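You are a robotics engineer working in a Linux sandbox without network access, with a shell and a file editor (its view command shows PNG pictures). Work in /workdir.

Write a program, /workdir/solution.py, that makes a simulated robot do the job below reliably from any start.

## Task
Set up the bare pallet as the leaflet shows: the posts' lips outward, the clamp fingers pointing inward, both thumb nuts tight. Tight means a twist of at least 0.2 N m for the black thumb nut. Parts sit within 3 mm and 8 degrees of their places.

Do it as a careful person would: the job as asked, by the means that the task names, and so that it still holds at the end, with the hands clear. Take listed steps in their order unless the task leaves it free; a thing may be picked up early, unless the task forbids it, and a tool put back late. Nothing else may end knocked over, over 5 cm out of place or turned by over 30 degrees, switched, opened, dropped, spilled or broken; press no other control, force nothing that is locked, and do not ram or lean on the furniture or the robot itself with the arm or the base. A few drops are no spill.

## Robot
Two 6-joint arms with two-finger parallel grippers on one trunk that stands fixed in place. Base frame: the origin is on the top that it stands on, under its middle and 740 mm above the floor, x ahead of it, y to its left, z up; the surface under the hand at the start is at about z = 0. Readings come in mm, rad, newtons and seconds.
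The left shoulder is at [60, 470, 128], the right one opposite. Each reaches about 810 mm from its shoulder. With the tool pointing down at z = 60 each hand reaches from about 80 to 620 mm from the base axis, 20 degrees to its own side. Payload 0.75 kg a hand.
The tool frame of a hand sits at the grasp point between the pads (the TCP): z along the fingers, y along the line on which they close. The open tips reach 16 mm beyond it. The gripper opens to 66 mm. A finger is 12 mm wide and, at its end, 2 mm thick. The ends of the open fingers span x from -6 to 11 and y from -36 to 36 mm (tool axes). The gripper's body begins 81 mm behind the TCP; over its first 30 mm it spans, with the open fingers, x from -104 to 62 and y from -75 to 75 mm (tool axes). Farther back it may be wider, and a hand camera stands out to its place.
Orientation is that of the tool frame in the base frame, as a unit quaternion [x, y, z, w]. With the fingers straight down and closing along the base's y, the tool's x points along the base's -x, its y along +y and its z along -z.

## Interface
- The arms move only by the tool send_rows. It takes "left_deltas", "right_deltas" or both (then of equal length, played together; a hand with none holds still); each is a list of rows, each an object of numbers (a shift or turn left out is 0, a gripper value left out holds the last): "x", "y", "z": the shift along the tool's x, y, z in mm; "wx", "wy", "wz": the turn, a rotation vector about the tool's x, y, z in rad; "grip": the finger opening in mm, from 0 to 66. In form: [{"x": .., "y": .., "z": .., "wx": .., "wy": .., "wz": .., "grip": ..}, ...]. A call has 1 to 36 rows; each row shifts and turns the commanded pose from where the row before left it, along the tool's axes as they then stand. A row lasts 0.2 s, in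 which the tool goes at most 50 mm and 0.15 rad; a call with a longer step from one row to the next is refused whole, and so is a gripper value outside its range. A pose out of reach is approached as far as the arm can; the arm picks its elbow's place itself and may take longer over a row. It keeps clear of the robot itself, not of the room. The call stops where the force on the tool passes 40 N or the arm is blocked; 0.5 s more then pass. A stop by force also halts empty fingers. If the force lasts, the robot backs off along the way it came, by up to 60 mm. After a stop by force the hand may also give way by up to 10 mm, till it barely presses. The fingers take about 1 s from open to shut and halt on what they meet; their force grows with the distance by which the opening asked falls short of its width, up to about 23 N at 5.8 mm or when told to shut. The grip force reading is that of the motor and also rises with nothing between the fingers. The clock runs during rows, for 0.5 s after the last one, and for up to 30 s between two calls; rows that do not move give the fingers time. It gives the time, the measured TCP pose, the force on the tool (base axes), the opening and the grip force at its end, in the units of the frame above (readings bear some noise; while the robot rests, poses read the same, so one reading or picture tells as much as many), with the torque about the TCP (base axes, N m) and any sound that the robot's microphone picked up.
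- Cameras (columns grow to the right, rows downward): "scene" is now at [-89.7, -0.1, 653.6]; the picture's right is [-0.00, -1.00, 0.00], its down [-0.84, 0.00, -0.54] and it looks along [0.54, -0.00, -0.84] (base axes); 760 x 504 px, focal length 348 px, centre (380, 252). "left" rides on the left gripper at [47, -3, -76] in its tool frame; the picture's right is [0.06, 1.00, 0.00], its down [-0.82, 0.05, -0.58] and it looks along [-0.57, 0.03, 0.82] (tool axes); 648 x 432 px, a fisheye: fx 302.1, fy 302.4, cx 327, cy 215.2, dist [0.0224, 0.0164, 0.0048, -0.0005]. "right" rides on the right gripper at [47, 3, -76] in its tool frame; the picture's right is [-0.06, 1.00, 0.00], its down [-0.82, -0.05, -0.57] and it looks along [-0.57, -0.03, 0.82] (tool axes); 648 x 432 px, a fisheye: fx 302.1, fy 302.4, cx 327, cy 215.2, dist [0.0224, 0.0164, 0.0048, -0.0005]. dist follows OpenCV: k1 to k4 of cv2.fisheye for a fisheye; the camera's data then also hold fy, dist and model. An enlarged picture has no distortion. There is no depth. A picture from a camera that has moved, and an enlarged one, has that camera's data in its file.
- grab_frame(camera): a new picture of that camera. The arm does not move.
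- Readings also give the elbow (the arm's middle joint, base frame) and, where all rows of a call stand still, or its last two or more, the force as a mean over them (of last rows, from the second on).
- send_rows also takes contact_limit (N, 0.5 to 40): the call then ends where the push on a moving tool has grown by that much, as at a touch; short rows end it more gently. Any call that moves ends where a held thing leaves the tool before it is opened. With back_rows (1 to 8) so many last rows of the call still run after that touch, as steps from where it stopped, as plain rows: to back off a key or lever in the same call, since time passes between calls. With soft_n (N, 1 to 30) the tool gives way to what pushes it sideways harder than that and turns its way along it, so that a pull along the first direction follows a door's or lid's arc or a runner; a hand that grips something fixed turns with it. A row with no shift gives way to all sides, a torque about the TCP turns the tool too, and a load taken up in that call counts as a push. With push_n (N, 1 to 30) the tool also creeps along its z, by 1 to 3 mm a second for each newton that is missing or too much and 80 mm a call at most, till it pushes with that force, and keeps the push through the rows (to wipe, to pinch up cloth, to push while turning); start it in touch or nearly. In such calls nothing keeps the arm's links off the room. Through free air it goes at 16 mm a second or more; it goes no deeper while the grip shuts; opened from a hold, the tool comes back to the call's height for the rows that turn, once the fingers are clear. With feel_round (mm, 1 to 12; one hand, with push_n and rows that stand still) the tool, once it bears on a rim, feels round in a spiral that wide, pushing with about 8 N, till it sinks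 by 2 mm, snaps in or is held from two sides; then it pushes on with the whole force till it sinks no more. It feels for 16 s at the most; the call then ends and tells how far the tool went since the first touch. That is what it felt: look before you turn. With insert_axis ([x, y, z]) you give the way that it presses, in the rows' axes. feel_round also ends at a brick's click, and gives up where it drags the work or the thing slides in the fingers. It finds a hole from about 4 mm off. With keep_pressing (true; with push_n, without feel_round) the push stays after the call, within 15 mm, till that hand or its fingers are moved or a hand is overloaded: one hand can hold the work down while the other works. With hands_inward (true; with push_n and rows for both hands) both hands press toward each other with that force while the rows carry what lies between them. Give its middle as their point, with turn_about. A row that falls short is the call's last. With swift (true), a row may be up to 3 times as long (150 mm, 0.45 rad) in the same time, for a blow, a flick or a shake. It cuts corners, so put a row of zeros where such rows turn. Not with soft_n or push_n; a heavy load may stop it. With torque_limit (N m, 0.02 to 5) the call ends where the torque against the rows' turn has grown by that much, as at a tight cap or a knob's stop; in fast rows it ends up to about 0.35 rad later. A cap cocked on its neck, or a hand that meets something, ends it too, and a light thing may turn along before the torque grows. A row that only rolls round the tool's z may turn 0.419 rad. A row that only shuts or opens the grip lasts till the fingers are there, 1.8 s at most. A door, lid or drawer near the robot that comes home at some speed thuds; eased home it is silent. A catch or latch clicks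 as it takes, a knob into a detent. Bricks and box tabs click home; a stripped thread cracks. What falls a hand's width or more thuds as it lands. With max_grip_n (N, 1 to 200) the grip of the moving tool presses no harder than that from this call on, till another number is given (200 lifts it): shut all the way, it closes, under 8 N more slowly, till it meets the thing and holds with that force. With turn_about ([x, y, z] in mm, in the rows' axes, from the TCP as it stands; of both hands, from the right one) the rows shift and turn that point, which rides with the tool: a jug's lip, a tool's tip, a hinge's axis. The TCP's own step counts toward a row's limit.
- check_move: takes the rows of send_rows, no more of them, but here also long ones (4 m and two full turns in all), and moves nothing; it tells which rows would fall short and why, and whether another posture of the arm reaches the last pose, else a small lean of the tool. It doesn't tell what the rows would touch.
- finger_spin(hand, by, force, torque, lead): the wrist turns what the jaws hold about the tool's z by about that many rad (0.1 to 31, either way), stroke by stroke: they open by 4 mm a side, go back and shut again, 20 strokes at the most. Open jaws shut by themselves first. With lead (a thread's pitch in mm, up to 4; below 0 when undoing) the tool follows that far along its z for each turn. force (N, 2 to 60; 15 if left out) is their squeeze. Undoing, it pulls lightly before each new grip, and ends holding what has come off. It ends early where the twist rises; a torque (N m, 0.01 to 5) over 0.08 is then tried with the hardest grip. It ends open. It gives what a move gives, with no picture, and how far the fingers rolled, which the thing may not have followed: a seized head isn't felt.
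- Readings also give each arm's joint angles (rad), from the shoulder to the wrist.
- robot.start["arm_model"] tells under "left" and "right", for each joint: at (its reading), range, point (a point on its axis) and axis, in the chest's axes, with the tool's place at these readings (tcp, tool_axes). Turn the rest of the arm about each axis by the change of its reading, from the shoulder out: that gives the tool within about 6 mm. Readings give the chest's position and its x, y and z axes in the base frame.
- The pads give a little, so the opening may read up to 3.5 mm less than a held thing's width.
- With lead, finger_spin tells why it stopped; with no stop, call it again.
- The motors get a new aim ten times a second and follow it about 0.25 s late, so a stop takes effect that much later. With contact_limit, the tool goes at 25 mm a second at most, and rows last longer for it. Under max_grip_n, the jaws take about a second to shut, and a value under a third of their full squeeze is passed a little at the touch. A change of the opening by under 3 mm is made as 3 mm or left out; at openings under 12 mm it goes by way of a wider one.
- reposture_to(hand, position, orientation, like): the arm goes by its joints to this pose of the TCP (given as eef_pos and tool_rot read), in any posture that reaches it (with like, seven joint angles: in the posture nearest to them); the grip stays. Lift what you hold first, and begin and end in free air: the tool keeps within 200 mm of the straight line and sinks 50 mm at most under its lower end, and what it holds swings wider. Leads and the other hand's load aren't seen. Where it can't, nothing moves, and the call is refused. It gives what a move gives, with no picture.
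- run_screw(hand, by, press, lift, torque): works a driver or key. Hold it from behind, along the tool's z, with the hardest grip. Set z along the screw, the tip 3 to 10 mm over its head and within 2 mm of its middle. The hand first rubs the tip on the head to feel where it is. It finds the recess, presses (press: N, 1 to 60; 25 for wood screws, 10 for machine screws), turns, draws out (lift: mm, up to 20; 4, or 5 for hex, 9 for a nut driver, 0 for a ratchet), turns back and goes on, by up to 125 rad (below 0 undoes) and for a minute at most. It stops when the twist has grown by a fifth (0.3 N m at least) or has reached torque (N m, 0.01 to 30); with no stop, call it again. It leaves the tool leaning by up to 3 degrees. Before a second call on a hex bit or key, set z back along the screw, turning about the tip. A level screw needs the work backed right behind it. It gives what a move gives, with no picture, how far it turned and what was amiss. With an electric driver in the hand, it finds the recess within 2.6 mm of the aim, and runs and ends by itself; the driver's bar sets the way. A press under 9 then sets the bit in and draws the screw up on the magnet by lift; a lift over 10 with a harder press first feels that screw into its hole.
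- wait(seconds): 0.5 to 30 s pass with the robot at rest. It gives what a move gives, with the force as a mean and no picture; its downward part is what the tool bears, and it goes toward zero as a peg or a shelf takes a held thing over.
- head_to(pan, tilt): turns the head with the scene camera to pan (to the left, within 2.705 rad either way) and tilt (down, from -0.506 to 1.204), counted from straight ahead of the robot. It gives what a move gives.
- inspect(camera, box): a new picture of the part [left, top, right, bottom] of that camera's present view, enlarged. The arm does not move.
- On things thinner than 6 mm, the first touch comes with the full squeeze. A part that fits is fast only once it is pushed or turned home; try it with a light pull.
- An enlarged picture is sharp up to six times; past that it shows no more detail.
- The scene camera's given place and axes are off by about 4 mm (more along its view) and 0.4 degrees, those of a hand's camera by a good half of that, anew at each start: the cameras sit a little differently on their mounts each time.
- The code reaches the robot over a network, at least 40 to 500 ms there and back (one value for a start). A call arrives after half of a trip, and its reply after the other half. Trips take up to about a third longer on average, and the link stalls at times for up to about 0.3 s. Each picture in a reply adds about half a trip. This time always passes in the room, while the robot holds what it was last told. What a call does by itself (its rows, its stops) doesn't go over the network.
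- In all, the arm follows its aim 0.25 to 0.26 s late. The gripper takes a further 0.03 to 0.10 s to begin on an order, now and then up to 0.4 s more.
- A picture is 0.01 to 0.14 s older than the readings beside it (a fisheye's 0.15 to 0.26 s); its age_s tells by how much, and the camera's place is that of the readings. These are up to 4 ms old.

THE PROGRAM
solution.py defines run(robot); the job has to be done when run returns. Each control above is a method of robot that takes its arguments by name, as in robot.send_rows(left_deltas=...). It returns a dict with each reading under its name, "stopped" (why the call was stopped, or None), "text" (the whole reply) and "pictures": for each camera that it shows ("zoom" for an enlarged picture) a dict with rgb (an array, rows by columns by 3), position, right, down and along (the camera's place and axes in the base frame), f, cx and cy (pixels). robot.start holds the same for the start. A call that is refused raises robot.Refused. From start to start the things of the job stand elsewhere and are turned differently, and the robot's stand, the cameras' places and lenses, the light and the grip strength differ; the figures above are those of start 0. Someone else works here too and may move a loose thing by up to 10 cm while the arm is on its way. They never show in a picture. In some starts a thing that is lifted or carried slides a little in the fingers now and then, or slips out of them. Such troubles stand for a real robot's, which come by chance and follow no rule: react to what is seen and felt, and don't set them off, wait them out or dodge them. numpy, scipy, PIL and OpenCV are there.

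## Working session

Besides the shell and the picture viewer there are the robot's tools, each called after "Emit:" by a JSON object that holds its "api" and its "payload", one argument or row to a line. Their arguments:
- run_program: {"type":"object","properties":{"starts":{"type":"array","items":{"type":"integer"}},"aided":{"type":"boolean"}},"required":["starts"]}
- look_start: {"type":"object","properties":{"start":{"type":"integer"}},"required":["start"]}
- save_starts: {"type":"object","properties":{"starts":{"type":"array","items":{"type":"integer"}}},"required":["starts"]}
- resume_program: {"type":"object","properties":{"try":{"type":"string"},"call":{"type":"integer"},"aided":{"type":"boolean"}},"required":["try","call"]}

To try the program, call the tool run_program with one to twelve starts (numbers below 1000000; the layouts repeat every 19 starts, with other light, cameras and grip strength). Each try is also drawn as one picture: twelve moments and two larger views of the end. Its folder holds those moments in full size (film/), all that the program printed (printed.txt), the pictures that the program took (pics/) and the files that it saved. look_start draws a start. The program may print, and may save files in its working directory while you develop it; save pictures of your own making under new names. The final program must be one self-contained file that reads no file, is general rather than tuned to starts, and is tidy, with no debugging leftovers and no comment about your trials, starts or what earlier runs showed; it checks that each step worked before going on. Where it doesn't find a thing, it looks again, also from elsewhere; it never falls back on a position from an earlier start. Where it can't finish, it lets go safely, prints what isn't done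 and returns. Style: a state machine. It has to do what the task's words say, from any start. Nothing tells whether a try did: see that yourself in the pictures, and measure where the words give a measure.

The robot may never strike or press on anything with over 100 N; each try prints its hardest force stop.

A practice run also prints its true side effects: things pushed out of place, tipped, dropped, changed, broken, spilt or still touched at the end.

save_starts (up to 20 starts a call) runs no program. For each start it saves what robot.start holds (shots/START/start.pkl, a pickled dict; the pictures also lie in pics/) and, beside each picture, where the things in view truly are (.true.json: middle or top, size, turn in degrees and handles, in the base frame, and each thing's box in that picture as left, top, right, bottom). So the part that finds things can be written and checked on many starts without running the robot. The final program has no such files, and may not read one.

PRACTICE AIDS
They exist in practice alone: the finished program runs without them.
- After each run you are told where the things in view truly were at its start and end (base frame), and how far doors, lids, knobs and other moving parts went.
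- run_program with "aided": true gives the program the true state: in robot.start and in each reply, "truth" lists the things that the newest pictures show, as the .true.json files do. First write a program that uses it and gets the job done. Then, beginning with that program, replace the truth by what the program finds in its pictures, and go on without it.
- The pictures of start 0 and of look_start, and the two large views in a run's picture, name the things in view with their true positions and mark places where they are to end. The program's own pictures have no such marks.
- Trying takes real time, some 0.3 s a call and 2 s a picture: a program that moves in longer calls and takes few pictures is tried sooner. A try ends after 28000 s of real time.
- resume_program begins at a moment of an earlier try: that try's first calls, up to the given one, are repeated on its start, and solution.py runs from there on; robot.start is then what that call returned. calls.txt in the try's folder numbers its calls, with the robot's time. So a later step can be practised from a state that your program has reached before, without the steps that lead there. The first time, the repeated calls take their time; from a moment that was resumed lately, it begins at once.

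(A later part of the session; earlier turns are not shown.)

```bash
cd /workdir; sed -n 470,570p runs/034_start107/trace.txt | cut -c1-230
```

```text
552 1007 tighten 0.01 [0.   0.19 0.27 0.33 0.39 0.46] 25.8 30.3 [0.45 0.13 1.69]
555 1012 == SURVEY left thumb nut
562 1017 survey True [384.2  50.2] -90.29 missing []
562 1017 == PLAN left thumb nut
562 1017 plan thumb nut [  61.2 -222.6    0. ] up 1.00 right cost 3.7 tilt 30 11 ((0, 0, 11.5),) 0.0
562 1017 == APPROACH right thumb nut
565 1030 sight 0.68 0.37 [ 1.5  0.6  1.   0.1 -1.   2.6]
567 1036 sight 0.63 [-1.2 -0.4 -0.9 -0.   0.9  0.4]
567 1036 off [0.2 1.2 2.6]
569 1040 sight 0.68 [ 0.1  0.  -0.   0.   0.   0.6]
569 1040 off [ 0.1  0.2 -1.3]
569 1040 == GRIP right thumb nut
570 1042 grip 25.8 30.9
572 1044 sight 0.90 [ 0.4 -0.1 -0.2  0.2  0.1 -0.1]
572 1044 == CARRY right thumb nut
572 1044 place [444.21  44.94  80.  ] True tilt 30 [ 0.93  0.74  0.96  0.04  0.9  -0.24]
574 1052 sight 0.80 [ 0.1 -0.  -0.   0.   0.1 -0. ]
575 1052 pallet True [-0.2  0.1 -0.  -0.   0.   0. ]
576 1056 == ALIGN right thumb nut
577 1056 pallet True [-0.2  0.2  0.1  0.  -0.   0. ]
579 1059 sight 0.75 [ 0.   0.  -0.2 -0.1 -0.   0. ]
580 1059 pallet True [ 0.1  0.1  0.3  0.  -0.   0. ]
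580 1059 align [-0.2 -1.2 -4.7 -0.1  0.2 -0.2] 1.2 0.2 [  1.   -0.3 -14.9  -0.6  11.5  -1.2]
582 1062 sight 0.82 [-0.  -0.   0.1  0.  -0.  -0. ]
583 1062 pallet True [ 0.1 -0.   0.1 -0.  -0.  -0. ]
583 1062 align [ 0.2  0.1  2.7  0.1 -0.2  0.1] 0.2 0.2 [  1.1   1.3 -13.8  -0.9  10.2  -0.2]
583 1062 == INSERT right thumb nut
585 1066 sight 0.78 [ 0.  -0.   0.   0.   0.4 -0. ]
585 1066 insert 6 [ 0.6  0.9 13.4  0.3 -0.3 -0. ] [-2.5, -4.0, 5.8]
586 1066 pallet True [-0.1 -0.  -0.  -0.   0.   0. ]
588 1068 sight 0.70 [ 0.2 -0.  -0.2  0.1  0.8 -0. ]
588 1068 insert 8 [-0.1  0.4  7.7 -0.2  0.   0.2] [0.5, 1.3, 3.0]
588 1068 == RELEASE right thumb nut
592 1075 pallet True [ 0.1 -0.   0.3  0.  -0.   0. ]
593 1075 sight 0.61 [-0.3  0.3 -0.1 -0.1  0.2  0.2]
593 1075 seated 0.4 -0.1 0.2
593 1075 == REACH_NUT right thumb nut
593 1075 nut left [443.1  46.2 111.4] lean 9.0
596 1089 pallet True [-0.9  0.6 -0.5  0.1  0.1 -0. ]
598 1094 pallet True [-0.2  0.1  0.2  0.  -0.  -0. ]
598 1094 centre [-0.6  0.  -3.2] 0.01
598 1094 == RUN_DOWN left thumb nut
599 1096 centre [ 0.5 -0.  -2.6] 2.70
601 1103 stroke [ 0.64  0.2  -2.85] -2.69 [0.14, 0.08, 0.03] [4.4, -3.7, 1.3] 26.0 True
602 1104 centre [ 1.2  0.5 -2.9] -2.70
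603 1107 centre [ 0.9 -0.3 -2.4] 2.69
605 1113 stroke [ 0.51 -0.11  0.33] -2.69 [0.07, 0.12, 0.05] [1.9, -1.6, 0.2] 26.0 True
606 1114 centre [ 0.4 -0.  -0.2] -2.70
607 1118 centre [ 0.5  0.2 -1.1] 2.70
609 1124 stroke [0.22 0.4  1.52] -2.69 [0.07, 0.08, 0.02] [1.4, -1.9, 0.2] 26.2 True
610 1125 centre [ 0.6 -0.1  1.2] -2.70
611 1128 centre [ 0.   0.2 -0.4] 2.69
613 1135 stroke [-0.09  0.28  2.23] -2.69 [-0.18, 0.04, 0.04] [-3.1, 2.9, 0.5] 26.6 True
614 1136 centre [ 0.2 -0.1  2.3] -2.70
615 1140 centre [ 0.2 -0.5  3.1] 2.70
617 1144 pallet True [ 0.1  0.1 -0.  -0.  -0.   0. ]
617 1144 centre [ 0.6  0.  -2.4] 2.70
619 1150 stroke [ 0.87 -0.16  1.74] -2.69 [-0.03, 0.1, 0.06] [-0.7, -0.2, -2.3] 25.8 True
620 1151 centre [1.7 0.5 2. ] -2.70
621 1154 centre [1.1 0.4 1. ] 2.70
623 1160 stroke [ 1.46 -0.15  4.34] -2.69 [-0.18, 0.03, 0.02] [-3.3, 3.4, -0.3] 25.6 True
624 1161 centre [ 1.5 -0.4  4.6] -2.69
625 1164 centre [ 1.2 -0.3  2.6] 2.69
627 1167 stroke [ 2.04 -0.07  9.48] 0.81 [0.03, 0.01, 0.02] [1.1, -0.6, 0.4] 0.0 False
631 1175 pallet False [ 0. -0.  0. -0. -0.  0.]
631 1175 TROUBLE the pallet does not show where it should be
631 1175 == RECOVER left thumb nut
633 1178 == SURVEY left thumb nut
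640 1183 survey True [389.3  47.6] -91.89 missing []
640 1183 == PLAN left thumb nut
640 1183 == REACH_NUT left thumb nut
640 1183 nut left [447.8  42.1 103.8] lean 10.0
642 1192 pallet True [-0.5  0.2 -0.   0.1  0.  -0.1]
644 1198 pallet True [ 0.  -0.1 -0.1 -0.  -0.  -0. ]
644 1198 centre [-0.5  0.1 -3.1] 0.00
646 1202 pallet True [ 0.   0.   0.1 -0.  -0.   0. ]
646 1202 centre [ 0.1 -0.2 -0.5] 0.01
646 1202 == RUN_DOWN left thumb nut
647 1204 centre [ 0.8 -0.6 -0.1] 2.70
649 1210 stroke [-0.18  0.14  0.75] -1.49 [0.15, 0.04, -0.27] [1.5, -1.4, 0.8] 26.4 False
653 1219 pallet True [ 0.2 -0.1  0.2 -0.  -0.1 -0. ]
653 1219 centre [ 0.6  0.7 -1.5] 0.63
654 1219 sight 0.71 [-1.1  0.6  0.9  0.4  1.1  0.6]
654 1219 nut height 0.9
654 1219 == TIGHTEN left thumb nut
660 1226 centre [1.2 0.7 0.7] 0.40
666 1233 tighten 0.01 [0.   0.28 0.32 0.26 0.22 0.16] 26.4 30.9 [0.21 0.32 0.72]
669 1238 == SURVEY left thumb nut
676 1243 survey True [389.3  47.6] -91.89 missing []
676 1243 == PLAN left thumb nut
676 1243 == VERIFY left thumb nut
682 1243 verify tall post 0.89
682 1243 verify tall post 0.90
682 1243 verify short post 0.90
682 1243 verify short post 0.89
682 1243 verify locating pin 0.87
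682 1243 verify locating pin 0.85
682 1243 verify rest pad 0.90
682 1243 verify rest pad 0.89
```

```bash
cd /workdir; cat src/p6_job.py
```

```text
# ------------------------------------------------------------------ the job

MOST_SETBACKS = 16                # for one step of the leaflet
LEAST_MERIT = 0.38                # of a part's fit in a close picture
FINGER_GAPS = ((11, 0), (5, 12))  # between each open finger and the part, and what that costs
THREAD_LENGTH, THREAD_PITCH = 7.5, 1.25       # by which a nut runs down, in all and in one turn
NUT_GRIP_HEIGHT, NUT_OPENING = 13.0, 44.0
STROKE = 2.7                      # the last joint rolls between minus and plus this
SNUG, TIGHT_ENOUGH, TIGHT = 0.15, 0.28, 0.40  # N m beyond the wrist's own friction


class State(Enum):
    FIND_PALLET = auto()
    CALIBRATE = auto()
    SURVEY = auto()
    SEARCH = auto()
    PLAN = auto()
    SHOVE = auto()
    APPROACH = auto()
    GRIP = auto()
    CARRY = auto()
    SET_DOWN = auto()
    ALIGN = auto()
    INSERT = auto()
    RELEASE = auto()
    REACH_NUT = auto()
    RUN_DOWN = auto()
    TIGHTEN = auto()
    VERIFY = auto()
    RECOVER = auto()
    GIVE_UP = auto()
    DONE = auto()


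def misfit(kind, T, goal):
    """How far a part at T is from the goal: sideways at its foot, upward, and in angle."""
    off = apply(T, kind.foot) - apply(goal, kind.foot)
    angle = angle_between(T[:3, 2], goal[:3, 2]) if kind.round else norm(rotvec(T[:3, :3] @ goal[:3, :3].T))
    return norm(off[:2]), off[2], angle


def lookalikes(kind, T):
    """T, and the poses that could be taken for it from afar: spun about the part's axis, or end for end."""
    flips = [np.eye(4)]
    if kind is NUT or abs(T[2, 2]) < 0.7 and kind not in (SLEEVE, CLAMP):
        flips.append(displaced(np.eye(4), np.r_[math.pi, 0, 0, 0, 0, 0], kind.shape.middle))
    return [T @ flip @ pose(rot_z(turn)) for flip in flips for turn in (SQUARE if kind.headings is SQUARE else [0])]


class Job:
    """The state machine. Each state is a method that does one step, checks it and names the next state."""

    def __init__(self, robot):
        self.rig = Rig(robot)
        self.bench = Bench([arm.shoulder for arm in self.rig.arms])
        self.setbacks = collections.Counter()
        self.fumbles = self.retries = 0                   # troubles and fresh tries since the last grip
        self.shunned = collections.defaultdict(list)      # hand poses that have been tried, by kind
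        self.arm = self.rig.arms[0]                       # the arm at work,
        self.thing = None                                 # the part that it works on,
        self.planner = self.grasp = self.place = None     # and the plan for that part

    def run(self, state=State.FIND_PALLET):
        while state is not State.DONE:
            trace('==', state.name, self.arm.name, self.thing and self.thing.kind.name, job=(self, state))  #DBG
            try:
                state = getattr(self, state.name.lower())()
            except Exception as trouble:
                if not isinstance(trouble, Trouble): HALT(trouble)  #DBG
                print(f'{state.name.lower()}: {trouble}')
                trace('TROUBLE', trouble)  #DBG
                self.setbacks[self.step] += 1
                state = (State.DONE if state is State.GIVE_UP else
                         State.GIVE_UP if self.setbacks[self.step] > MOST_SETBACKS else State.RECOVER)
        left = [kind.name for kind in PARTS if self.unfinished(kind)]
        print('Not done: ' + ', '.join(left) if left else 'The pallet is set up.')

    def unfinished(self, kind):
        done = [t for t in self.bench.things if t.kind is kind and t.seat is not None and (t.tight or kind is not NUT)]
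        return len(done) < len(kind.seats)

    @property
    def step(self):
        """The kind of part that the leaflet calls for next."""
        return next(filter(self.unfinished, PARTS), None)

    @property
    def held(self):
        return None if self.thing is None else self.thing.held

    # ---- helpers

    def travel(self, arm, T, opening=None, dither=0.0):
        loaded = self.held is not None and arm is self.arm
        load, opening = (apply(self.held, self.thing.kind.shape.corners), None) if loaded else (None, opening)
        path = route(arm, T, Relief(self.bench), arm.opening if opening is None else opening, load)
        arm.follow(path, dither, opening)
        if norm(arm.pose[:3, 3] - T[:3, 3]) > 30:
            raise Trouble(f'the {arm.name} hand did not get where it was sent')

    def park(self, but=None):
        for arm in self.rig.arms:
            if arm is not but and norm(arm.pose[:3, 3] - parking(arm)[:3, 3]) > 30:
                self.travel(arm, parking(arm), WIDE_OPEN)

    def picture_of(self, T, doubt):
        """An enlarged picture from the hand, of the present part if it is within 'doubt' mm of T."""
        shape = self.thing.kind.shape
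        return self.arm.look(apply(T, shape.middle), 2.3 * shape.radius + 2 * doubt)

    def sight(self, view, guesses, covariance, doubt):
        """Fits the present part in the view, starting from each guess. Returns its pose, or None."""
        shape, others = self.thing.kind.shape, self.bench.others(self.thing)
        reach = doubt * view.scale(apply(guesses[0], shape.middle))
        upright_round = self.thing.kind.round and abs(guesses[0][2, 2]) > 0.9
        turns = (0.0,) if upright_round else np.linspace(-1, 1, 3) * covariance[2, 2] ** 0.5
        fits = [search_shape(shape, view, T, covariance, reach, turns, others) for T in guesses]
        fits = [fit_shape(shape, [view], T, covariance, fit.pose, others, reach=8) for T, fit in zip(guesses, fits)]
        fit = max(fits, key=lambda fit: merit(fit) + 0.03 * (fit is fits[0]))
        trace('sight', ' '.join('%.2f' % merit(f) for f in fits), d6(guesses[0], fit.pose), view=view, shape=self.thing.kind.name, T=fit.pose, others=others, guess=guesses[0])  #DBG
        return fit.pose if merit(fit) > LEAST_MERIT else None

    def sight_near(self, covariance, doubt):
        """Takes a picture of the present part where it is thought to be. Returns its pose, or None."""
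        return self.sight(self.picture_of(self.thing.pose, doubt), [self.thing.pose], covariance, doubt)

    def has_lost_grip(self):
        return self.arm.opening < self.planner.grip.width - 5

    def sight_held(self, doubt):
        """Checks that the part is still in the fingers, and measures how it sits there."""
        arm, thing = self.arm, self.thing
        if self.has_lost_grip():
            raise Trouble(f'the {thing.kind.name} is not in the fingers')
        for doubt in (doubt, 16):
            view = self.picture_of(arm.pose @ thing.held, doubt)
            reach = 9 * view.scale(arm.pose[:3, 3])
            fit = fit_held(thing.kind.shape, view, arm.pose, thing.held, self.bench.others(thing), reach)
            trace('sight', '%.2f' % merit(fit), d6(thing.held, inv(arm.pose) @ fit.pose), view=view, shape=thing.kind.name, T=fit.pose, others=self.bench.others(thing), guess=arm.pose @ thing.held)  #DBG
            if merit(fit) > LEAST_MERIT:
                thing.held = inv(arm.pose) @ fit.pose
                return
        raise Unseen(f'the {thing.kind.name} does not show in the fingers')

    def sight_pallet(self):
        """Measures where the hand is over the pallet."""
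        view = self.arm.look()
        part = self.thing.pose if self.held is None else self.arm.pose @ self.held
        others = self.bench.others(self.thing)[1:] + [(self.thing.kind.shape, part)]
        before = self.arm.pose  #DBG
        seen = self.arm.calibrate(view, self.bench.pallet, others)
        trace('pallet', seen, d6(before, self.arm.pose), view=view, shape='pallet', T=self.bench.pallet, others=others)  #DBG
        self.arm.misses = 0 if seen else self.arm.misses + 1
        if not seen:
            raise Trouble('the pallet does not show where it should be')

    def let_go(self, dither=0.0):
        arm = self.arm
        arm.relax()
        arm.set_grip(self.planner.opening)
        self.thing.held, across = None, arm.pose[:3, 1]
        arm.glide(shifted(arm.pose, RISE * unit(UP - across * across[2])), 10, dither)

    # ---- getting to know the bench

    def find_pallet(self):
        """Clears the head's view, and finds the pallet and the parts."""
        for arm in self.rig.arms:
            arm.glide(parking(arm), 35, grip=WIDE_OPEN)
        for pan, tilt in ((0.0, 1.08), (0.0, 0.95), (0.3, 1.05), (-0.3, 1.05)):
            self.rig.call('head_to', pan=pan, tilt=tilt)
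            self.rig.call('wait', seconds=0.5)
            if self.bench.survey(self.rig.panorama()):
                return State.PLAN
        raise Trouble('the pallet does not show')

    def calibrate(self):
        """Learns an arm's errors from its fingertips and from several views of the pallet."""
        self.arm = arm = next(arm for arm in self.rig.arms if not arm.calibrated)
        self.park()
        arm.doubt = np.diag(ERROR_SPREAD ** 2)
        middle = apply(self.bench.pallet, PALLET.middle)[:2]
        outward = math.atan2(*(middle - arm.shoulder[:2])[::-1])
        tips, views = False, 0
        for attempt, (turn, lean) in enumerate(((0, 0), (80, 0), (-80, 0), (0, 25), (45, 10), (-45, 10), (0, 0))):
            if views < 4:
                heading = outward + turn * DEG
                place = np.r_[middle, 170] - rot_z(heading)[:, 0] * (80 + 2 * lean)
                self.travel(arm, arm.raised(pointing_down(place, heading, lean * DEG), 0), WIDE_OPEN)
                tips = tips or arm.find_fingertips(0.85 - 0.05 * attempt)
                if tips:
                    view = arm.look()
                    before = arm.pose  #DBG
                    views += arm.calibrate(view, self.bench.pallet, self.bench.others()[1:])
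                    trace('cal', (inv(arm.read_mount) @ arm.mount)[:3, 3], views, d6(before, arm.pose), view=view, shape='pallet', T=self.bench.pallet, others=self.bench.others()[1:])  #DBG
        if views < 3:
            raise Trouble(f'the {arm.name} arm could not be calibrated')
        arm.misses = 0
        return State.SURVEY

    def survey(self):
        self.park()
        view = self.rig.panorama()
        seen = self.bench.survey(view)
        trace('survey', seen, self.bench.pallet[:2, 3], '%.2f' % (math.atan2(self.bench.pallet[1, 0], self.bench.pallet[0, 0]) / DEG), 'missing', [k.name for k in (BLOCK, *PARTS) if self.bench.missing(k)], things=[(t.kind.name, t.pose) for t in self.bench.things])  #DBG
        if not seen:
            raise Trouble('the pallet does not show')
        return State.PLAN

    def search(self):
        """Looks for a part that the survey missed: more closely from the head, then from both hands."""
        kind = self.step
        self.park()
        self.bench.survey(self.rig.panorama(fine=True))
        for arm in self.rig.arms:
            for distance, heading in ((400, -72), (440, -55), (440, -30), (420, -5), (230, -50), (540, -45)):
                if self.bench.missing(kind):
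                    self.arm, heading = arm, heading * DEG * arm.side
                    self.park(but=arm)
                    place = np.r_[arm.shoulder[:2], 200] + rot_z(heading)[:, 0] * distance
                    with contextlib.suppress(NoWay):
                        self.travel(arm, arm.raised(pointing_down(place, heading, -10 * DEG), 0))
                    view = arm.look()
                    self.bench.search(Spots(view))
                    trace('handsearch', self.bench.missing(kind), view=view, shape='pallet', T=self.bench.pallet, others=self.bench.others()[1:])  #DBG
        if self.bench.missing(kind):
            self.bench.refuted.clear()
            self.setbacks[kind] += 4
            raise Trouble(f'a {kind.name} is nowhere to be seen')
        return State.PLAN

    def plan(self):
        """Chooses the next part, the arm and the grasp."""
        kind = self.step
        if kind is None:
            return State.VERIFY
        if self.held is not None:
            self.planner = Planner(self.rig.arms, self.bench, self.thing, self.planner.grip, self.planner.gap)
            return State.CARRY
        if not all(arm.calibrated for arm in self.rig.arms):
            return State.CALIBRATE
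        things = [thing for thing in self.bench.things if thing.kind is kind]
        for self.thing in things:
            if kind is NUT and self.thing.seat is not None and not self.thing.tight:
                return State.REACH_NUT
        loose = [thing for thing in things if thing.seat is None]
        if not loose:
            return State.SEARCH
        least, self.thing = np.inf, loose[0]
        for grip, (gap, extra), thing in itertools.product(kind.grips, FINGER_GAPS, loose):
            if not grip.cost + extra or grip.cost + extra + 15 < least:
                planner = Planner(self.rig.arms, self.bench, thing, grip, gap)
                cost, arm, grasp = planner.pick(self.shunned[kind])
                if cost + grip.cost + extra < least:
                    least = cost + grip.cost + extra
                    self.thing, self.planner, self.arm, self.grasp = thing, planner, arm, grasp
        if np.isfinite(least): trace('plan', kind.name, self.thing.pose[:3, 3], 'up %.2f' % self.thing.pose[2, 2], self.arm.name, 'cost %.1f' % least, 'tilt %.0f' % (math.acos(min(1, -(self.thing.pose @ self.grasp)[2, 2])) / DEG), self.planner.gap, self.planner.grip.points, self.planner.grip.skew)  #DBG
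        return State.APPROACH if np.isfinite(least) else State.SHOVE

    # ---- taking a part

    def shove(self):
        """Pushes a part that the fingers cannot get round into the open."""
        thing = self.thing
        cost, arm, hand, shift = best_shove(self.rig.arms, self.bench, thing)
        try:
            if not np.isfinite(cost):
                self.bench.refuted.append(thing)
                self.shunned[thing.kind].clear()
                raise Trouble(f'no hand can get at the {thing.kind.name}')
            trace('shove', thing.kind.name, thing.middle, arm.name, '%.1f' % cost, hand[:3, 3], hand[:3, 2], shift)  #DBG
            self.arm = arm
            self.park(but=arm)
            self.travel(arm, arm.raised(hand, RISE), 0.0, dither=2)
            arm.glide(hand, 8, dither=2)
            arm.glide(shifted(hand, shift), 4, contact_limit=15)
            arm.glide(arm.raised(shifted(arm.pose, -6 * unit(shift)), RISE), 8)
        finally:
            self.bench.things.remove(thing)
        self.setbacks[thing.kind] += 2
        return State.SURVEY

    def approach(self):
        """Looks at the part from above it, then lowers the open fingers round it."""
        arm, thing, kind = self.arm, self.thing, self.thing.kind
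        self.park(but=arm)
        hand = thing.pose @ self.grasp
        self.shunned[kind].append((arm, hand))
        self.travel(arm, arm.raised(hand, max(RISE, 102 - hand[2, 3])), self.planner.opening_at(hand), dither=2)
        view = self.picture_of(thing.pose, 14)
        T = self.sight(view, lookalikes(kind, thing.pose), spread([1 * DEG, 1 * DEG, 5 * DEG], [8, 8, 1.5]), 14)
        if T is None:
            self.bench.things.remove(thing)
            self.bench.refuted.append(thing)
            raise Trouble(f'the {kind.name} is not where it was seen')
        change, thing.pose = twist_between(thing.pose, T, thing.middle), T
        if norm(change[:3]) > 15 * DEG or norm(change[3:]) > 9:
            self.setbacks[kind] += 1
            self.shunned[kind].pop()
            return State.PLAN
        above = arm.straight_line(arm.joints, lifted(T @ self.grasp, RISE - 8), 16)
        arm.follow(above + arm.straight_line(above[-1], T @ self.grasp, 10), dither=2)
        for _ in range(4):
            T = self.sight_near(spread([1 * DEG, 1 * DEG, 2 * DEG], [3, 3, 1.5]), 6)
            if T is None:
                raise Trouble(f'the {kind.name} is not between the fingers')
            thing.pose, off = T, (inv(arm.pose) @ T @ self.grasp)[:3, 3]
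            trace('off', off)  #DBG
            if (abs(off) < [2.0, 2.0, 2.5]).all():
                return State.GRIP
            arm.glide(T @ self.grasp, dither=2)
        if norm(off) > 5:
            raise Trouble('the hand does not come to rest at the part')
        return State.GRIP

    def grip(self):
        arm, thing = self.arm, self.thing
        off = (inv(arm.pose) @ thing.pose @ self.grasp)[:3, 3]
        arm.set_grip(0)
        trace('grip', arm.opening, arm.reading('finger_force'))  #DBG
        if self.planner.grip.skew:
            self.let_go()
            self.bench.things.remove(thing)
            self.setbacks[thing.kind] += 1
            return State.SURVEY
        if not -4.5 < arm.opening - self.planner.grip.width < 3:
            raise Trouble(f'the fingers did not close on the {thing.kind.name}')
        thing.held = pose(None, off * [1, 0, 1]) @ inv(self.grasp)
        arm.glide(lifted(arm.pose, RISE), 7)
        self.fumbles = self.retries = 0
        self.sight_held(6)
        return State.CARRY

    def carry(self):
        arm, kind = self.arm, self.thing.kind
        self.place = self.planner.put(arm, self.held, seat=self.fumbles < 2) or Place(self.thing.pose)
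        hand = self.place.pose @ inv(self.held)
        trace('place', self.place.pose[:3, 3], self.place.seat is not None, 'tilt %.0f' % (math.acos(min(1, -hand[2, 2])) / DEG), arm.joints_for(hand))  #DBG
        if self.place.seat is None:
            self.travel(arm, lifted(hand, 30), dither=2)
            return State.SET_DOWN
        self.travel(arm, arm.raised(hand, STUD_TOP + 30 - self.place.seat[2, 3] * 0.8))
        self.sight_held(6)
        self.sight_pallet()
        arm.glide(lifted(self.place.pose, kind.entry + LOOK_HEIGHT) @ inv(self.held), 15, dither=2)
        return State.ALIGN

    def set_down(self):
        """Stands the part on the bench, for a new grip."""
        arm, thing, goal = self.arm, self.thing, self.place.pose
        with contextlib.suppress(Unseen):
            self.sight_held(6)
        arm.lower(lifted(goal, 9) @ inv(self.held), 20)
        for leeway in (3, 5, 7 + 2 * self.fumbles):
            arm.press_down(12, 3)
            with contextlib.suppress(Unseen):
                self.sight_held(3)
            T = arm.pose @ self.held
            trace('down', d6(goal, T), arm.reading('contact_force'))  #DBG
            if T[2, 3] < goal[2, 3] + leeway:
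                break
        else:
            raise Trouble(f'the {thing.kind.name} does not reach the bench')
        thing.pose = pose(goal[:3, :3], np.r_[T[:2, 3], goal[2, 3]])
        self.let_go()
        self.shunned[thing.kind].clear()
        self.setbacks[thing.kind] += 1
        return State.SURVEY

    # ---- fitting it

    def align(self):
        """Brings the part to rest just over its hole or stud."""
        arm, kind = self.arm, self.thing.kind
        goal, lag = lifted(self.place.pose, kind.entry + 5), 0.0
        self.sight_pallet()
        for attempt in range(5):
            wanted = arm.lower(goal @ inv(self.held), LOOK_HEIGHT - 5, lag)
            self.sight_held(3)
            self.sight_pallet()
            lag += (wanted - arm.joints) / min(attempt + 1, 2)
            aside, _, angle = misfit(kind, arm.pose @ self.held, goal)
            trace('align', d6(goal, arm.pose @ self.held), '%.1f %.1f' % (aside, angle / DEG), lag * 1000)  #DBG
            if aside < 0.9 + 0.3 * attempt and angle < (1.5 + 0.4 * attempt) * DEG:
                return State.INSERT
        raise Trouble(f'the {kind.name} does not line up with its seat')

    def insert(self):
        """Presses the part home. Where it meets a rim, the hand feels round for the way in."""
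        arm, kind = self.arm, self.thing.kind
        home = THREAD_LENGTH if kind is NUT else 0.0
        for force, search in ((6, {}), (8, {'feel_round': 3}), (11, {'feel_round': 4})):
            arm.press_down(round(kind.entry / 3) + 8, force, **search)
            self.sight_held(4)
            _, height, _ = misfit(kind, arm.pose @ self.held, self.place.pose)
            trace('insert', force, d6(self.place.pose, arm.pose @ self.held), arm.reading('contact_force'))  #DBG
            if height < home + 2.2:
                return State.RELEASE
            self.sight_pallet()
            aside = misfit(kind, arm.pose @ self.held, self.place.pose)[0]
            if aside > (3 if height > kind.entry - 4 else 9) and self.retries < 2:
                self.retries += 1
                arm.glide(lifted(self.place.pose, kind.entry + LOOK_HEIGHT) @ inv(self.held), 8, dither=2)
                return State.ALIGN
        raise Trouble(f'the {kind.name} does not go home')

    def release(self):
        """Lets go, and checks from above that the part sits in its seat."""
        thing = self.thing
        thing.pose = lifted(self.place.pose, THREAD_LENGTH if thing.kind is NUT else 0.0)
        thing.seat = self.place.seat
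        self.let_go(dither=1)
        self.check_seat()
        print(f'{thing.kind.name} fitted')
        self.shunned[thing.kind].clear()
        return State.REACH_NUT if thing.kind is NUT else State.SURVEY

    def check_seat(self):
        """Looks at the present part from the hand. If it does not sit in its seat, it counts as loose again."""
        thing = self.thing
        self.sight_pallet()
        T = self.sight_near(spread([1 * DEG, 1 * DEG, 2 * DEG], [0.5, 0.5, 4]), 4)
        aside, height, angle = (np.inf,) * 3 if T is None else misfit(thing.kind, T, thing.pose)
        trace('seated', '%.1f %.1f %.1f' % (aside, height, angle / DEG))  #DBG
        if aside > 2.5 or height > 2.2 or angle > 6 * DEG:
            thing.pose, thing.seat, thing.tight = thing.pose if T is None else T, None, False
            raise Trouble(f'the {thing.kind.name} does not sit in its seat')

    # ---- the thumb nuts

    def nut_hand(self, arm):
        """The hand's pose round the nut, with the wrist's last axis as upright as the reach allows, and its cost."""
        centre = apply(self.thing.pose, UP * NUT_GRIP_HEIGHT)
        heading = math.atan2(*(centre - arm.shoulder)[1::-1])
        leans = np.arange(0, 25, 0.5)
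        hands = np.array([pointing_down(centre, heading, lean * DEG) @ pose(None, (0, 0, 5 - TIP)) for lean in leans])
        costs = 0.7 * leans + strain(arm.joints_for(hands)) + 0.3 * (arm is not self.arm)
        return hands[costs.argmin()], costs.min()

    def reach_nut(self):
        """Puts the open fingers round the nut."""
        self.arm = arm = min(self.rig.arms, key=lambda arm: self.nut_hand(arm)[1])
        hand, cost = self.nut_hand(arm)
        if not np.isfinite(cost):
            raise Trouble('no hand reaches the thumb nut')
        trace('nut', arm.name, hand[:3, 3], 'lean %.1f' % (math.acos(min(1, -hand[2, 2])) / DEG))  #DBG
        self.park(but=arm)
        self.travel(arm, arm.raised(hand, 30), NUT_OPENING, dither=2)
        self.sight_pallet()
        self.grasp = inv(self.thing.pose) @ hand
        self.centre_on_nut()
        return State.RUN_DOWN

    def thread_left(self):
        return self.thing.pose[2, 3] - (self.bench.pallet @ self.thing.seat)[2, 3]

    def off_nut(self):
        return (self.arm.pose @ inv(self.arm.runout) - self.thing.pose @ self.grasp)[:3, 3]

    def is_round_nut(self, sideways, above, below):
        """Whether the hand is within so many mm of its place. It may be lower while the nut is still high."""
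        off = self.off_nut()
        trace('centre', off, '%.2f' % self.arm.joints[5])  #DBG
        return norm(off[:2]) < sideways and -below - self.thread_left() < off[2] < above

    def centre_on_nut(self):
        """Brings the open fingers round the nut, with the last joint's axis on it and without rolling that."""
        arm = self.arm
        for attempt in range(7):
            q = arm.joints_for(lifted(self.thing.pose @ self.grasp, -self.thread_left() / 2) @ arm.runout)
            arm.glide(arm.pose_at(np.r_[q[:5], arm.joints[5]]), 8, dither=2)
            self.sight_pallet()
            if self.is_round_nut(1.4 + 0.2 * attempt, 1.5 + 0.2 * attempt, 2.0 + 0.2 * attempt):
                return
        raise Trouble('the hand does not come to rest at the thumb nut')

    def grip_nut(self):
        if not self.is_round_nut(2.4, 3.0, 4.0):
            self.centre_on_nut()
        self.arm.set_grip(0)
        if abs(self.arm.opening - NUT.grips[0].width) > 5:
            raise Trouble('the fingers did not close on the thumb nut')

    def roll_to(self, angle, step):
        """Rolls the wrist to that angle from its middle, clockwise as seen from the arm. Tells whether it got there."""
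        return self.arm.roll(angle + self.arm.side * self.arm.joints[5], step, torque_limit=SNUG)

    def run_down(self):
        """Spins the nut down its stud, stroke by stroke, till it meets the clamp finger."""
        arm, thing = self.arm, self.thing
        for _ in range(14):
            free = self.roll_to(-STROKE, 0.4)
            if free:
                self.grip_nut()
                free = self.roll_to(STROKE, 0.3)
                thing.pose = lifted(thing.pose, -min(THREAD_PITCH * STROKE / math.pi, self.thread_left()))
            trace('stroke', self.off_nut(), '%.2f' % arm.joints[5], arm.reading('wrist_torque'), arm.reading('contact_force'), arm.opening, free)  #DBG
            if free:
                arm.set_grip(NUT_OPENING)
                if not self.is_round_nut(4.0, np.inf, 2.0):
                    self.centre_on_nut()
            else:
                self.clear_of_nut()
                self.roll_to(-0.6, 0.4)
                self.centre_on_nut()
                if self.sight_nut() < 1.5:
                    return State.TIGHTEN
        raise Trouble('the thumb nut does not run down')

    def clear_of_nut(self):
        """Opens the fingers while the hand rises, for after a stop the arm would sag onto the clamp finger."""
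        self.arm.glide(lifted(self.arm.pose, 12), 3, grip=NUT_OPENING)

    def sight_nut(self):
        """Measures how far the nut has still to run down."""
        thing = self.thing
        T = self.sight_near(spread(1 * DEG, [0.5, 0.5, 5]), 6)
        if T is None:
            raise Trouble('the thumb nut does not show on its stud')
        thing.pose = lifted(thing.pose, max(T[2, 3] - thing.pose[2, 3], -self.thread_left()))
        trace('nut height', '%.1f' % self.thread_left())  #DBG
        return self.thread_left()

    def twist(self):
        """Rolls on by a small step; returns the torque against it."""
        if not self.arm.roll(0.04, 0.025):
            raise Trouble('the wrist was stopped')
        return -np.dot(self.arm.reading('wrist_torque'), self.arm.pose[:3, 2])

    def tighten(self):
        """Turns the nut on in small steps till it resists with the torque wanted."""
        arm = self.arm
        friction = np.mean([self.twist() for _ in range(6)][1:])
        self.grip_nut()
        torques = [0.0]
        while len(torques) < 40 and torques[-1] < TIGHT and not max(torques) > max(TIGHT_ENOUGH, torques[-1] + 0.12):
            torques.append(self.twist() - friction)
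        trace('tighten', '%.2f' % friction, np.array(torques), arm.opening, arm.reading('finger_force'), self.off_nut())  #DBG
        on_nut_alone = self.off_nut()[2] > -5
        arm.relax()
        self.clear_of_nut()
        arm.glide(arm.raised(arm.pose, 20), 8)
        self.thing.tight = on_nut_alone and np.sort(torques)[-2:].mean() > TIGHT_ENOUGH
        if not self.thing.tight:
            raise Trouble('the thumb nut is not tight yet')
        print(f'thumb nut tightened to {max(torques):.2f} N m')
        return State.SURVEY

    # ---- the end, and troubles

    def verify(self):
        """Checks the parts that no nut holds once more: from the head, and from a hand where that leaves a doubt."""
        view = self.rig.panorama()
        self.bench.survey(view)
        for self.thing in [thing for thing in self.bench.things if thing.kind in (PAD, PIN, TALL_POST, SHORT_POST)]:
            trace('verify', self.thing.kind.name, '%.2f' % self.bench.presence(view, self.thing))  #DBG
            if self.bench.presence(view, self.thing) < 0.4:
                self.arm = arm = min(self.rig.arms, key=lambda arm: norm(arm.shoulder - self.thing.middle))
                self.park(but=arm)
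                outward = self.thing.middle - apply(self.bench.pallet, PALLET.middle)
                hand = pointing_down(self.thing.middle, math.atan2(-outward[1], -outward[0]))
                self.travel(arm, arm.raised(hand, 75), WIDE_OPEN)
                self.check_seat()
        self.park()
        return State.DONE

    def recover(self):
        """Gets the hand clear, with the part if that is still in it."""
        arm, thing = self.arm, self.thing
        arm.relax()
        self.fumbles += 1
        if self.held is not None and self.has_lost_grip():
            thing.held = None
            self.bench.things.remove(thing)
        if self.held is None and 3 < arm.opening < 33:          # the fingers may be shut on something
            arm.set_grip(arm.opening + 12)
        lowest = arm.pose[2, 3] - TIP
        if self.held is not None:
            lowest = apply(arm.pose @ self.held, thing.kind.shape.corners)[:, 2].min()
        rise = PALLET_TOP + STUD_TOP + 10 - lowest
        if rise > 0:
            arm.glide(lifted(arm.pose, min(rise, RISE + 15)), 8)
        return State.FIND_PALLET if self.bench.pallet is None else State.SURVEY

    def give_up(self):
        """Puts down what the hand holds, and parks the arms."""
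        if self.held is not None and not self.has_lost_grip():
            self.place = self.planner.put(self.arm, self.held, seat=False) or Place(self.thing.pose)
            self.travel(self.arm, lifted(self.place.pose, 30) @ inv(self.held))
            self.arm.press_down(20, 3)
            self.let_go()
        self.park()
        return State.DONE


def run(robot):
    Job(robot).run()
```

```bash
cd /workdir; cat dev/lib.py | head -80; cat dev/rec.py | head -70; sed -n 618,634p runs/034_start107/calls.txt | cut -c1-250
```

```text
import glob as _g
for _f in sorted(_g.glob('/workdir/src/p[0-9]*.py')): exec(compile(open(_f).read(),_f,'exec'),globals())
import sys; sys.path.insert(0,"/workdir/dev"); from u import *
np.set_printoptions(precision=2, suppress=True, linewidth=170)
def overlay(view,items,scale=3,pad=12,crop=True,others=(),gain=1.0,size=None):
    E=[(visible_edges(s,T,view,others),T) for s,T in items]; P=[view.project(apply(T,e.points)) if len(e) else np.zeros((0,2)) for e,T in E]
    A=np.vstack(P)
    lo,hi=np.zeros(2,int),view.size
    if crop and len(A): lo=np.maximum(A.min(0)-pad,0).astype(int); hi=np.minimum(A.max(0)+pad,view.size).astype(int)
    if size: scale=size/max(hi-lo)
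    im=cv2.resize(np.clip(view.rgb[lo[1]:hi[1],lo[0]:hi[0]]*gain,0,255).astype('u1'),None,fx=scale,fy=scale,interpolation=cv2.INTER_CUBIC)
    for (e,T),p in zip(E,P):
        for q,f in zip((p-lo+.5)*scale-.5,e.faint): cv2.circle(im,(int(q[0]*16),int(q[1]*16)),14,(0,255,255) if f else (255,0,255),-1,cv2.LINE_AA,4)
    return im

def mkview(d):
    p=dict(rgb=d['rgb'],right=d['read'][:3,0],down=d['read'][:3,1],along=d['read'][:3,2],position=d['read'][:3,3],f=d['focal'][0],fy=d['focal'][1],cx=d['centre'][0]+.5,cy=d['centre'][1]+.5)
    if d['bend'] is not None: p['dist']=d['bend']
    v=View(p); v.pose=d['pose']; return v
import json,os,time
def pics(n,s):
    out=[]
    for f in sorted(glob.glob(f'/workdir/runs/{n:03d}_start{s}/pics/*.png')):
        d=json.load(open(f[:-4]+'.json')); d['rgb']=cv2.imread(f)[...,::-1].copy(); d['file']=f; out.append(d)
    return out
NAME={'tall corner post':'tall post','short corner post':'short post','black thumb nut':'thumb nut'}
def panos(n,s):
    P=[p for p in pics(n,s) if 'zoom' in p['file'] and p['rgb'].shape[1]==760]; return stitched(P[:6]),stitched(P[6:18])
def truth_of(s):
    import re
    T=json.load(open(glob.glob(f'/workdir/shots/{s%19}/pics/*scene.true.json')[0]))['things']; return T
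def truth_pose(t):
    k=NAME.get(t['name'],t['name']); sh=SHAPES[k]; R=rot_z((t['yaw']+(180 if 'post' in k else 270 if 'finger' in k else 0))*DEG)
    return pose(R,np.array(t['centre'])-R@sh.middle)
KINDS={k.name:k for k in PARTS}; SHAPES={k.name:k.shape for k in PARTS}
def trace(*a,**k): pass
def d6(A, B):
    t = twist_between(A, B, A[:3, 3]); return np.r_[t[3:], t[:3] / DEG]
SHAPES.update(pallet=PALLET, block=BLOCK.shape)
def rundir(n,s=None): return glob.glob(f'/workdir/runs/{n:03d}_start{s if s is not None else "*"}')[0]
def log(n,s=None):
    f=open(rundir(n,s)+'/log.pkl','rb'); L=[]
    while True:
        try: x=pickle.load(f)
        except EOFError: return L
        L+= x if isinstance(x,list) else [x]
def entry_view(e):
    d=dict(e['view']); d['rgb']=cv2.imdecode(d['rgb'],1); v=mkview(d)
    v.blockers=[(fingers(abs(o)),T) for o,T in e['blockers']]
    return v,[(SHAPES[n],T) for n,T in e['others']]
def show(L,ns,name='a',size=400,cols=4,tags=('sight',),crop=False):
    ims=[]
    for e in L:
        if e['n'] in ns and 'view' in e and e['tag'] in tags:
            v,o=entry_view(e); im=overlay(v,[(SHAPES[e['shape']],e['T'])],others=o,crop=crop,size=size)
            cv2.putText(im,str(e['n']),(4,16),0,.6,(255,255,0),2); ims.append(im)
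    mont(ims,cols,name)
def pic(f):
    d=json.load(open(f[:-4]+'.json')); d['rgb']=cv2.imread(f)[...,::-1].copy(); return d
def true_of(e,off):
    m=apply(e['T'],SHAPES[e['shape']].middle)-off
    c=[t for t in e['truth'] or [] if NAME.get(t['name'],t['name'])==e['shape']]
    if not c: return None
    t=min(c,key=lambda t:norm(t['centre']-m)); return t if norm(t['centre']-m)<25 else None
def frame_off(L):
    e=[e for e in L if e['tag']=='cal'][0]; p=[t for x in L for t in x['truth'] or [] if 'pallet' in t['name']][0]
    return (apply(e['T'],PALLET.middle)-p['centre'])*[1,1,0]

# ---- recorder (development only)
import pickle, time, traceback, os, glob, resource
np.set_printoptions(precision=1, suppress=True, linewidth=200)
LOG, REPLIES, SNAPS, STATE = [], [], {}, dict(n=0, t=0.0, truth=None, t0=time.time())
ALL_KINDS = {k.name: k for k in (BLOCK, *PARTS)}
def d6(A, B):
    t = twist_between(A, B, A[:3, 3]); return np.r_[t[3:], t[:3] / DEG]
def seat_no(kind, seat): return None if seat is None else [s is seat for s in kind.seats].index(True)
def snapshot(job, state):
    b, arms = job.bench, job.rig.arms
    return pickle.dumps(dict(state=state.name, arms=[{k: getattr(a, k) for k in ('errors', 'doubt', 'joints', 'aim', 'mount', 'read_mount', 'settled', 'rest', 'rests', 'misses', 'barred')} for a in arms],
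        readings={k: v for k, v in job.rig.readings.items() if k not in ('pictures', 'truth')},
        bench={k: getattr(b, k) for k in ('pallet', 'head_camera', 'leaflet', 'wall', 'sides')}, refuted=[(t.kind.name, t.pose) for t in b.refuted],
        things=[(t.kind.name, t.pose, seat_no(t.kind, t.seat), t.held, t.tight) for t in b.things],
        setbacks={k and k.name: v for k, v in job.setbacks.items()}, shunned={k.name: [(arms.index(a), h) for a, h in v] for k, v in job.shunned.items()},
        arm=arms.index(job.arm), thing=b.things.index(job.thing) if job.thing in b.things else None, grasp=job.grasp, gap=job.planner and job.planner.gap, grip=job.planner and job.planner.kind.grips.index(job.planner.grip),
        place=job.place and (job.place.pose, [(k.name, seat_no(k, job.place.seat)) for k in PARTS if any(s is job.place.seat for s in k.seats)])))
def restore(job, blob):
    s = pickle.loads(blob); b, arms = job.bench, job.rig.arms
    for a, d in zip(arms, s['arms']): vars(a).update({'misses': 0, **d})
    vars(b).update(s['bench']); b.refuted = [Thing(ALL_KINDS[k], p) for k, p in s['refuted'] if p.ndim == 2]
    b.things = [Thing(ALL_KINDS[k], T, None if i is None else ALL_KINDS[k].seats[i], h, t) for k, T, i, h, t in s['things']]
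    job.arm = arms[s['arm']]; job.grasp = s['grasp']
    for k, v in s['shunned'].items(): job.shunned[ALL_KINDS[k]] = [(arms[i], h) for i, h in v]
    if s['thing'] is not None:
        job.thing = b.things[s['thing']]
        if s['gap']: job.planner = Planner(arms, b, job.thing, job.thing.kind.grips[min(s.get('grip') or 0, len(job.thing.kind.grips) - 1)], s['gap'])
    if s['place']: job.place = Place(s['place'][0], *[ALL_KINDS[k].seats[i] for k, i in s['place'][1]])
    return State[s['state']]
def trace(*words, view=None, others=(), job=None, **extra):
    with np.printoptions(precision=2 if words[0] in ('tighten', 'stroke', 'place') else 1):
        line = '%d %.0f %s' % (STATE['n'], STATE['t'], ' '.join(str(w) for w in words).replace('np.float64', ''))
    with open('trace.txt', 'a') as f: f.write(line + '\n')
    if job is not None:
        SNAPS.setdefault(STATE['n'], snapshot(*job)); WATCH(*job)
    if view is not None:
        extra['view'] = dict(rgb=cv2.imencode('.jpg', np.asarray(view.rgb, np.uint8), [1, 92])[1], pose=view.pose, read=view.read, focal=view.focal, centre=view.centre, bend=view.bend)
        names = {id(k.shape): k.name for k in (BLOCK, *PARTS)}
        extra['others'] = [(names.get(id(s), 'pallet'), T) for s, T in others]
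        extra['blockers'] = [(s.solids[3].corners[4:, 1].max() * -2, T) for s, T in view.blockers]
    with open('log.pkl', 'ab') as f: pickle.dump(dict(line=line, tag=words[0], n=STATE['n'], truth=STATE['truth'], **extra), f)
class Recorder:
    def __init__(self, robot): self.robot, self.start, self.Refused = robot, robot.start, robot.Refused
    def __getattr__(self, name):
        def call(**k):
            STATE['n'] += 1
            try: r = getattr(self.robot, name)(**k)
            except self.Refused as e: REPLIES.append((name, k, str(e))); raise
            STATE['t'] = r.get('time_s', STATE['t']); STATE['truth'] = r.get('truth') or STATE['truth']
            REPLIES.append((name, k, {a: ({c: {x: y for x, y in p.items() if x != 'rgb'} for c, p in b.items()} if a == 'pictures' else b) for a, b in r.items() if a != 'truth'}))
            snd = [l for l in r['text'].split('\n') if 'sound' in l or 'heard' in l or 'microph' in l]
            if snd: trace('SOUND', snd)
            return r
        return call
HOOK = lambda job: None
WATCH = lambda job, state: None
RESUME = None
class Enough(BaseException): pass
def HALT(e): trace('EXC', traceback.format_exc()[-900:]); print(traceback.format_exc()[-600:])
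_print = print
def print(*a, **k):
    if 'fitted' not in str(a[0]): _print(*[str(x)[:600] for x in a], **k)
def run(robot):
    try:
        rec, state = Recorder(robot), State.FIND_PALLET
        if RESUME:
            blob = pickle.load(open(f'/workdir/runs/{RESUME[0]}/snaps.pkl', 'rb'))[RESUME[1]]
            rec.start = {**pickle.loads(blob)['readings'], **robot.start}; STATE['n'] = RESUME[1]
            import json
618 1145.1 s send_rows
619 1149.7 s send_rows
620 1150.6 s send_rows
621 1154.2 s send_rows
622 1155.3 s send_rows
623 1159.7 s send_rows
624 1160.7 s send_rows
625 1164.3 s send_rows
626 1165.4 s send_rows
627 1167.4 s send_rows
628 1169.6 s send_rows
629 1170.6 s send_rows
630 1175.1 s send_rows
631 1175.2 s grab_frame
632 1176.1 s reposture_to
633 1177.8 s send_rows
634 1183.0 s send_rows
```

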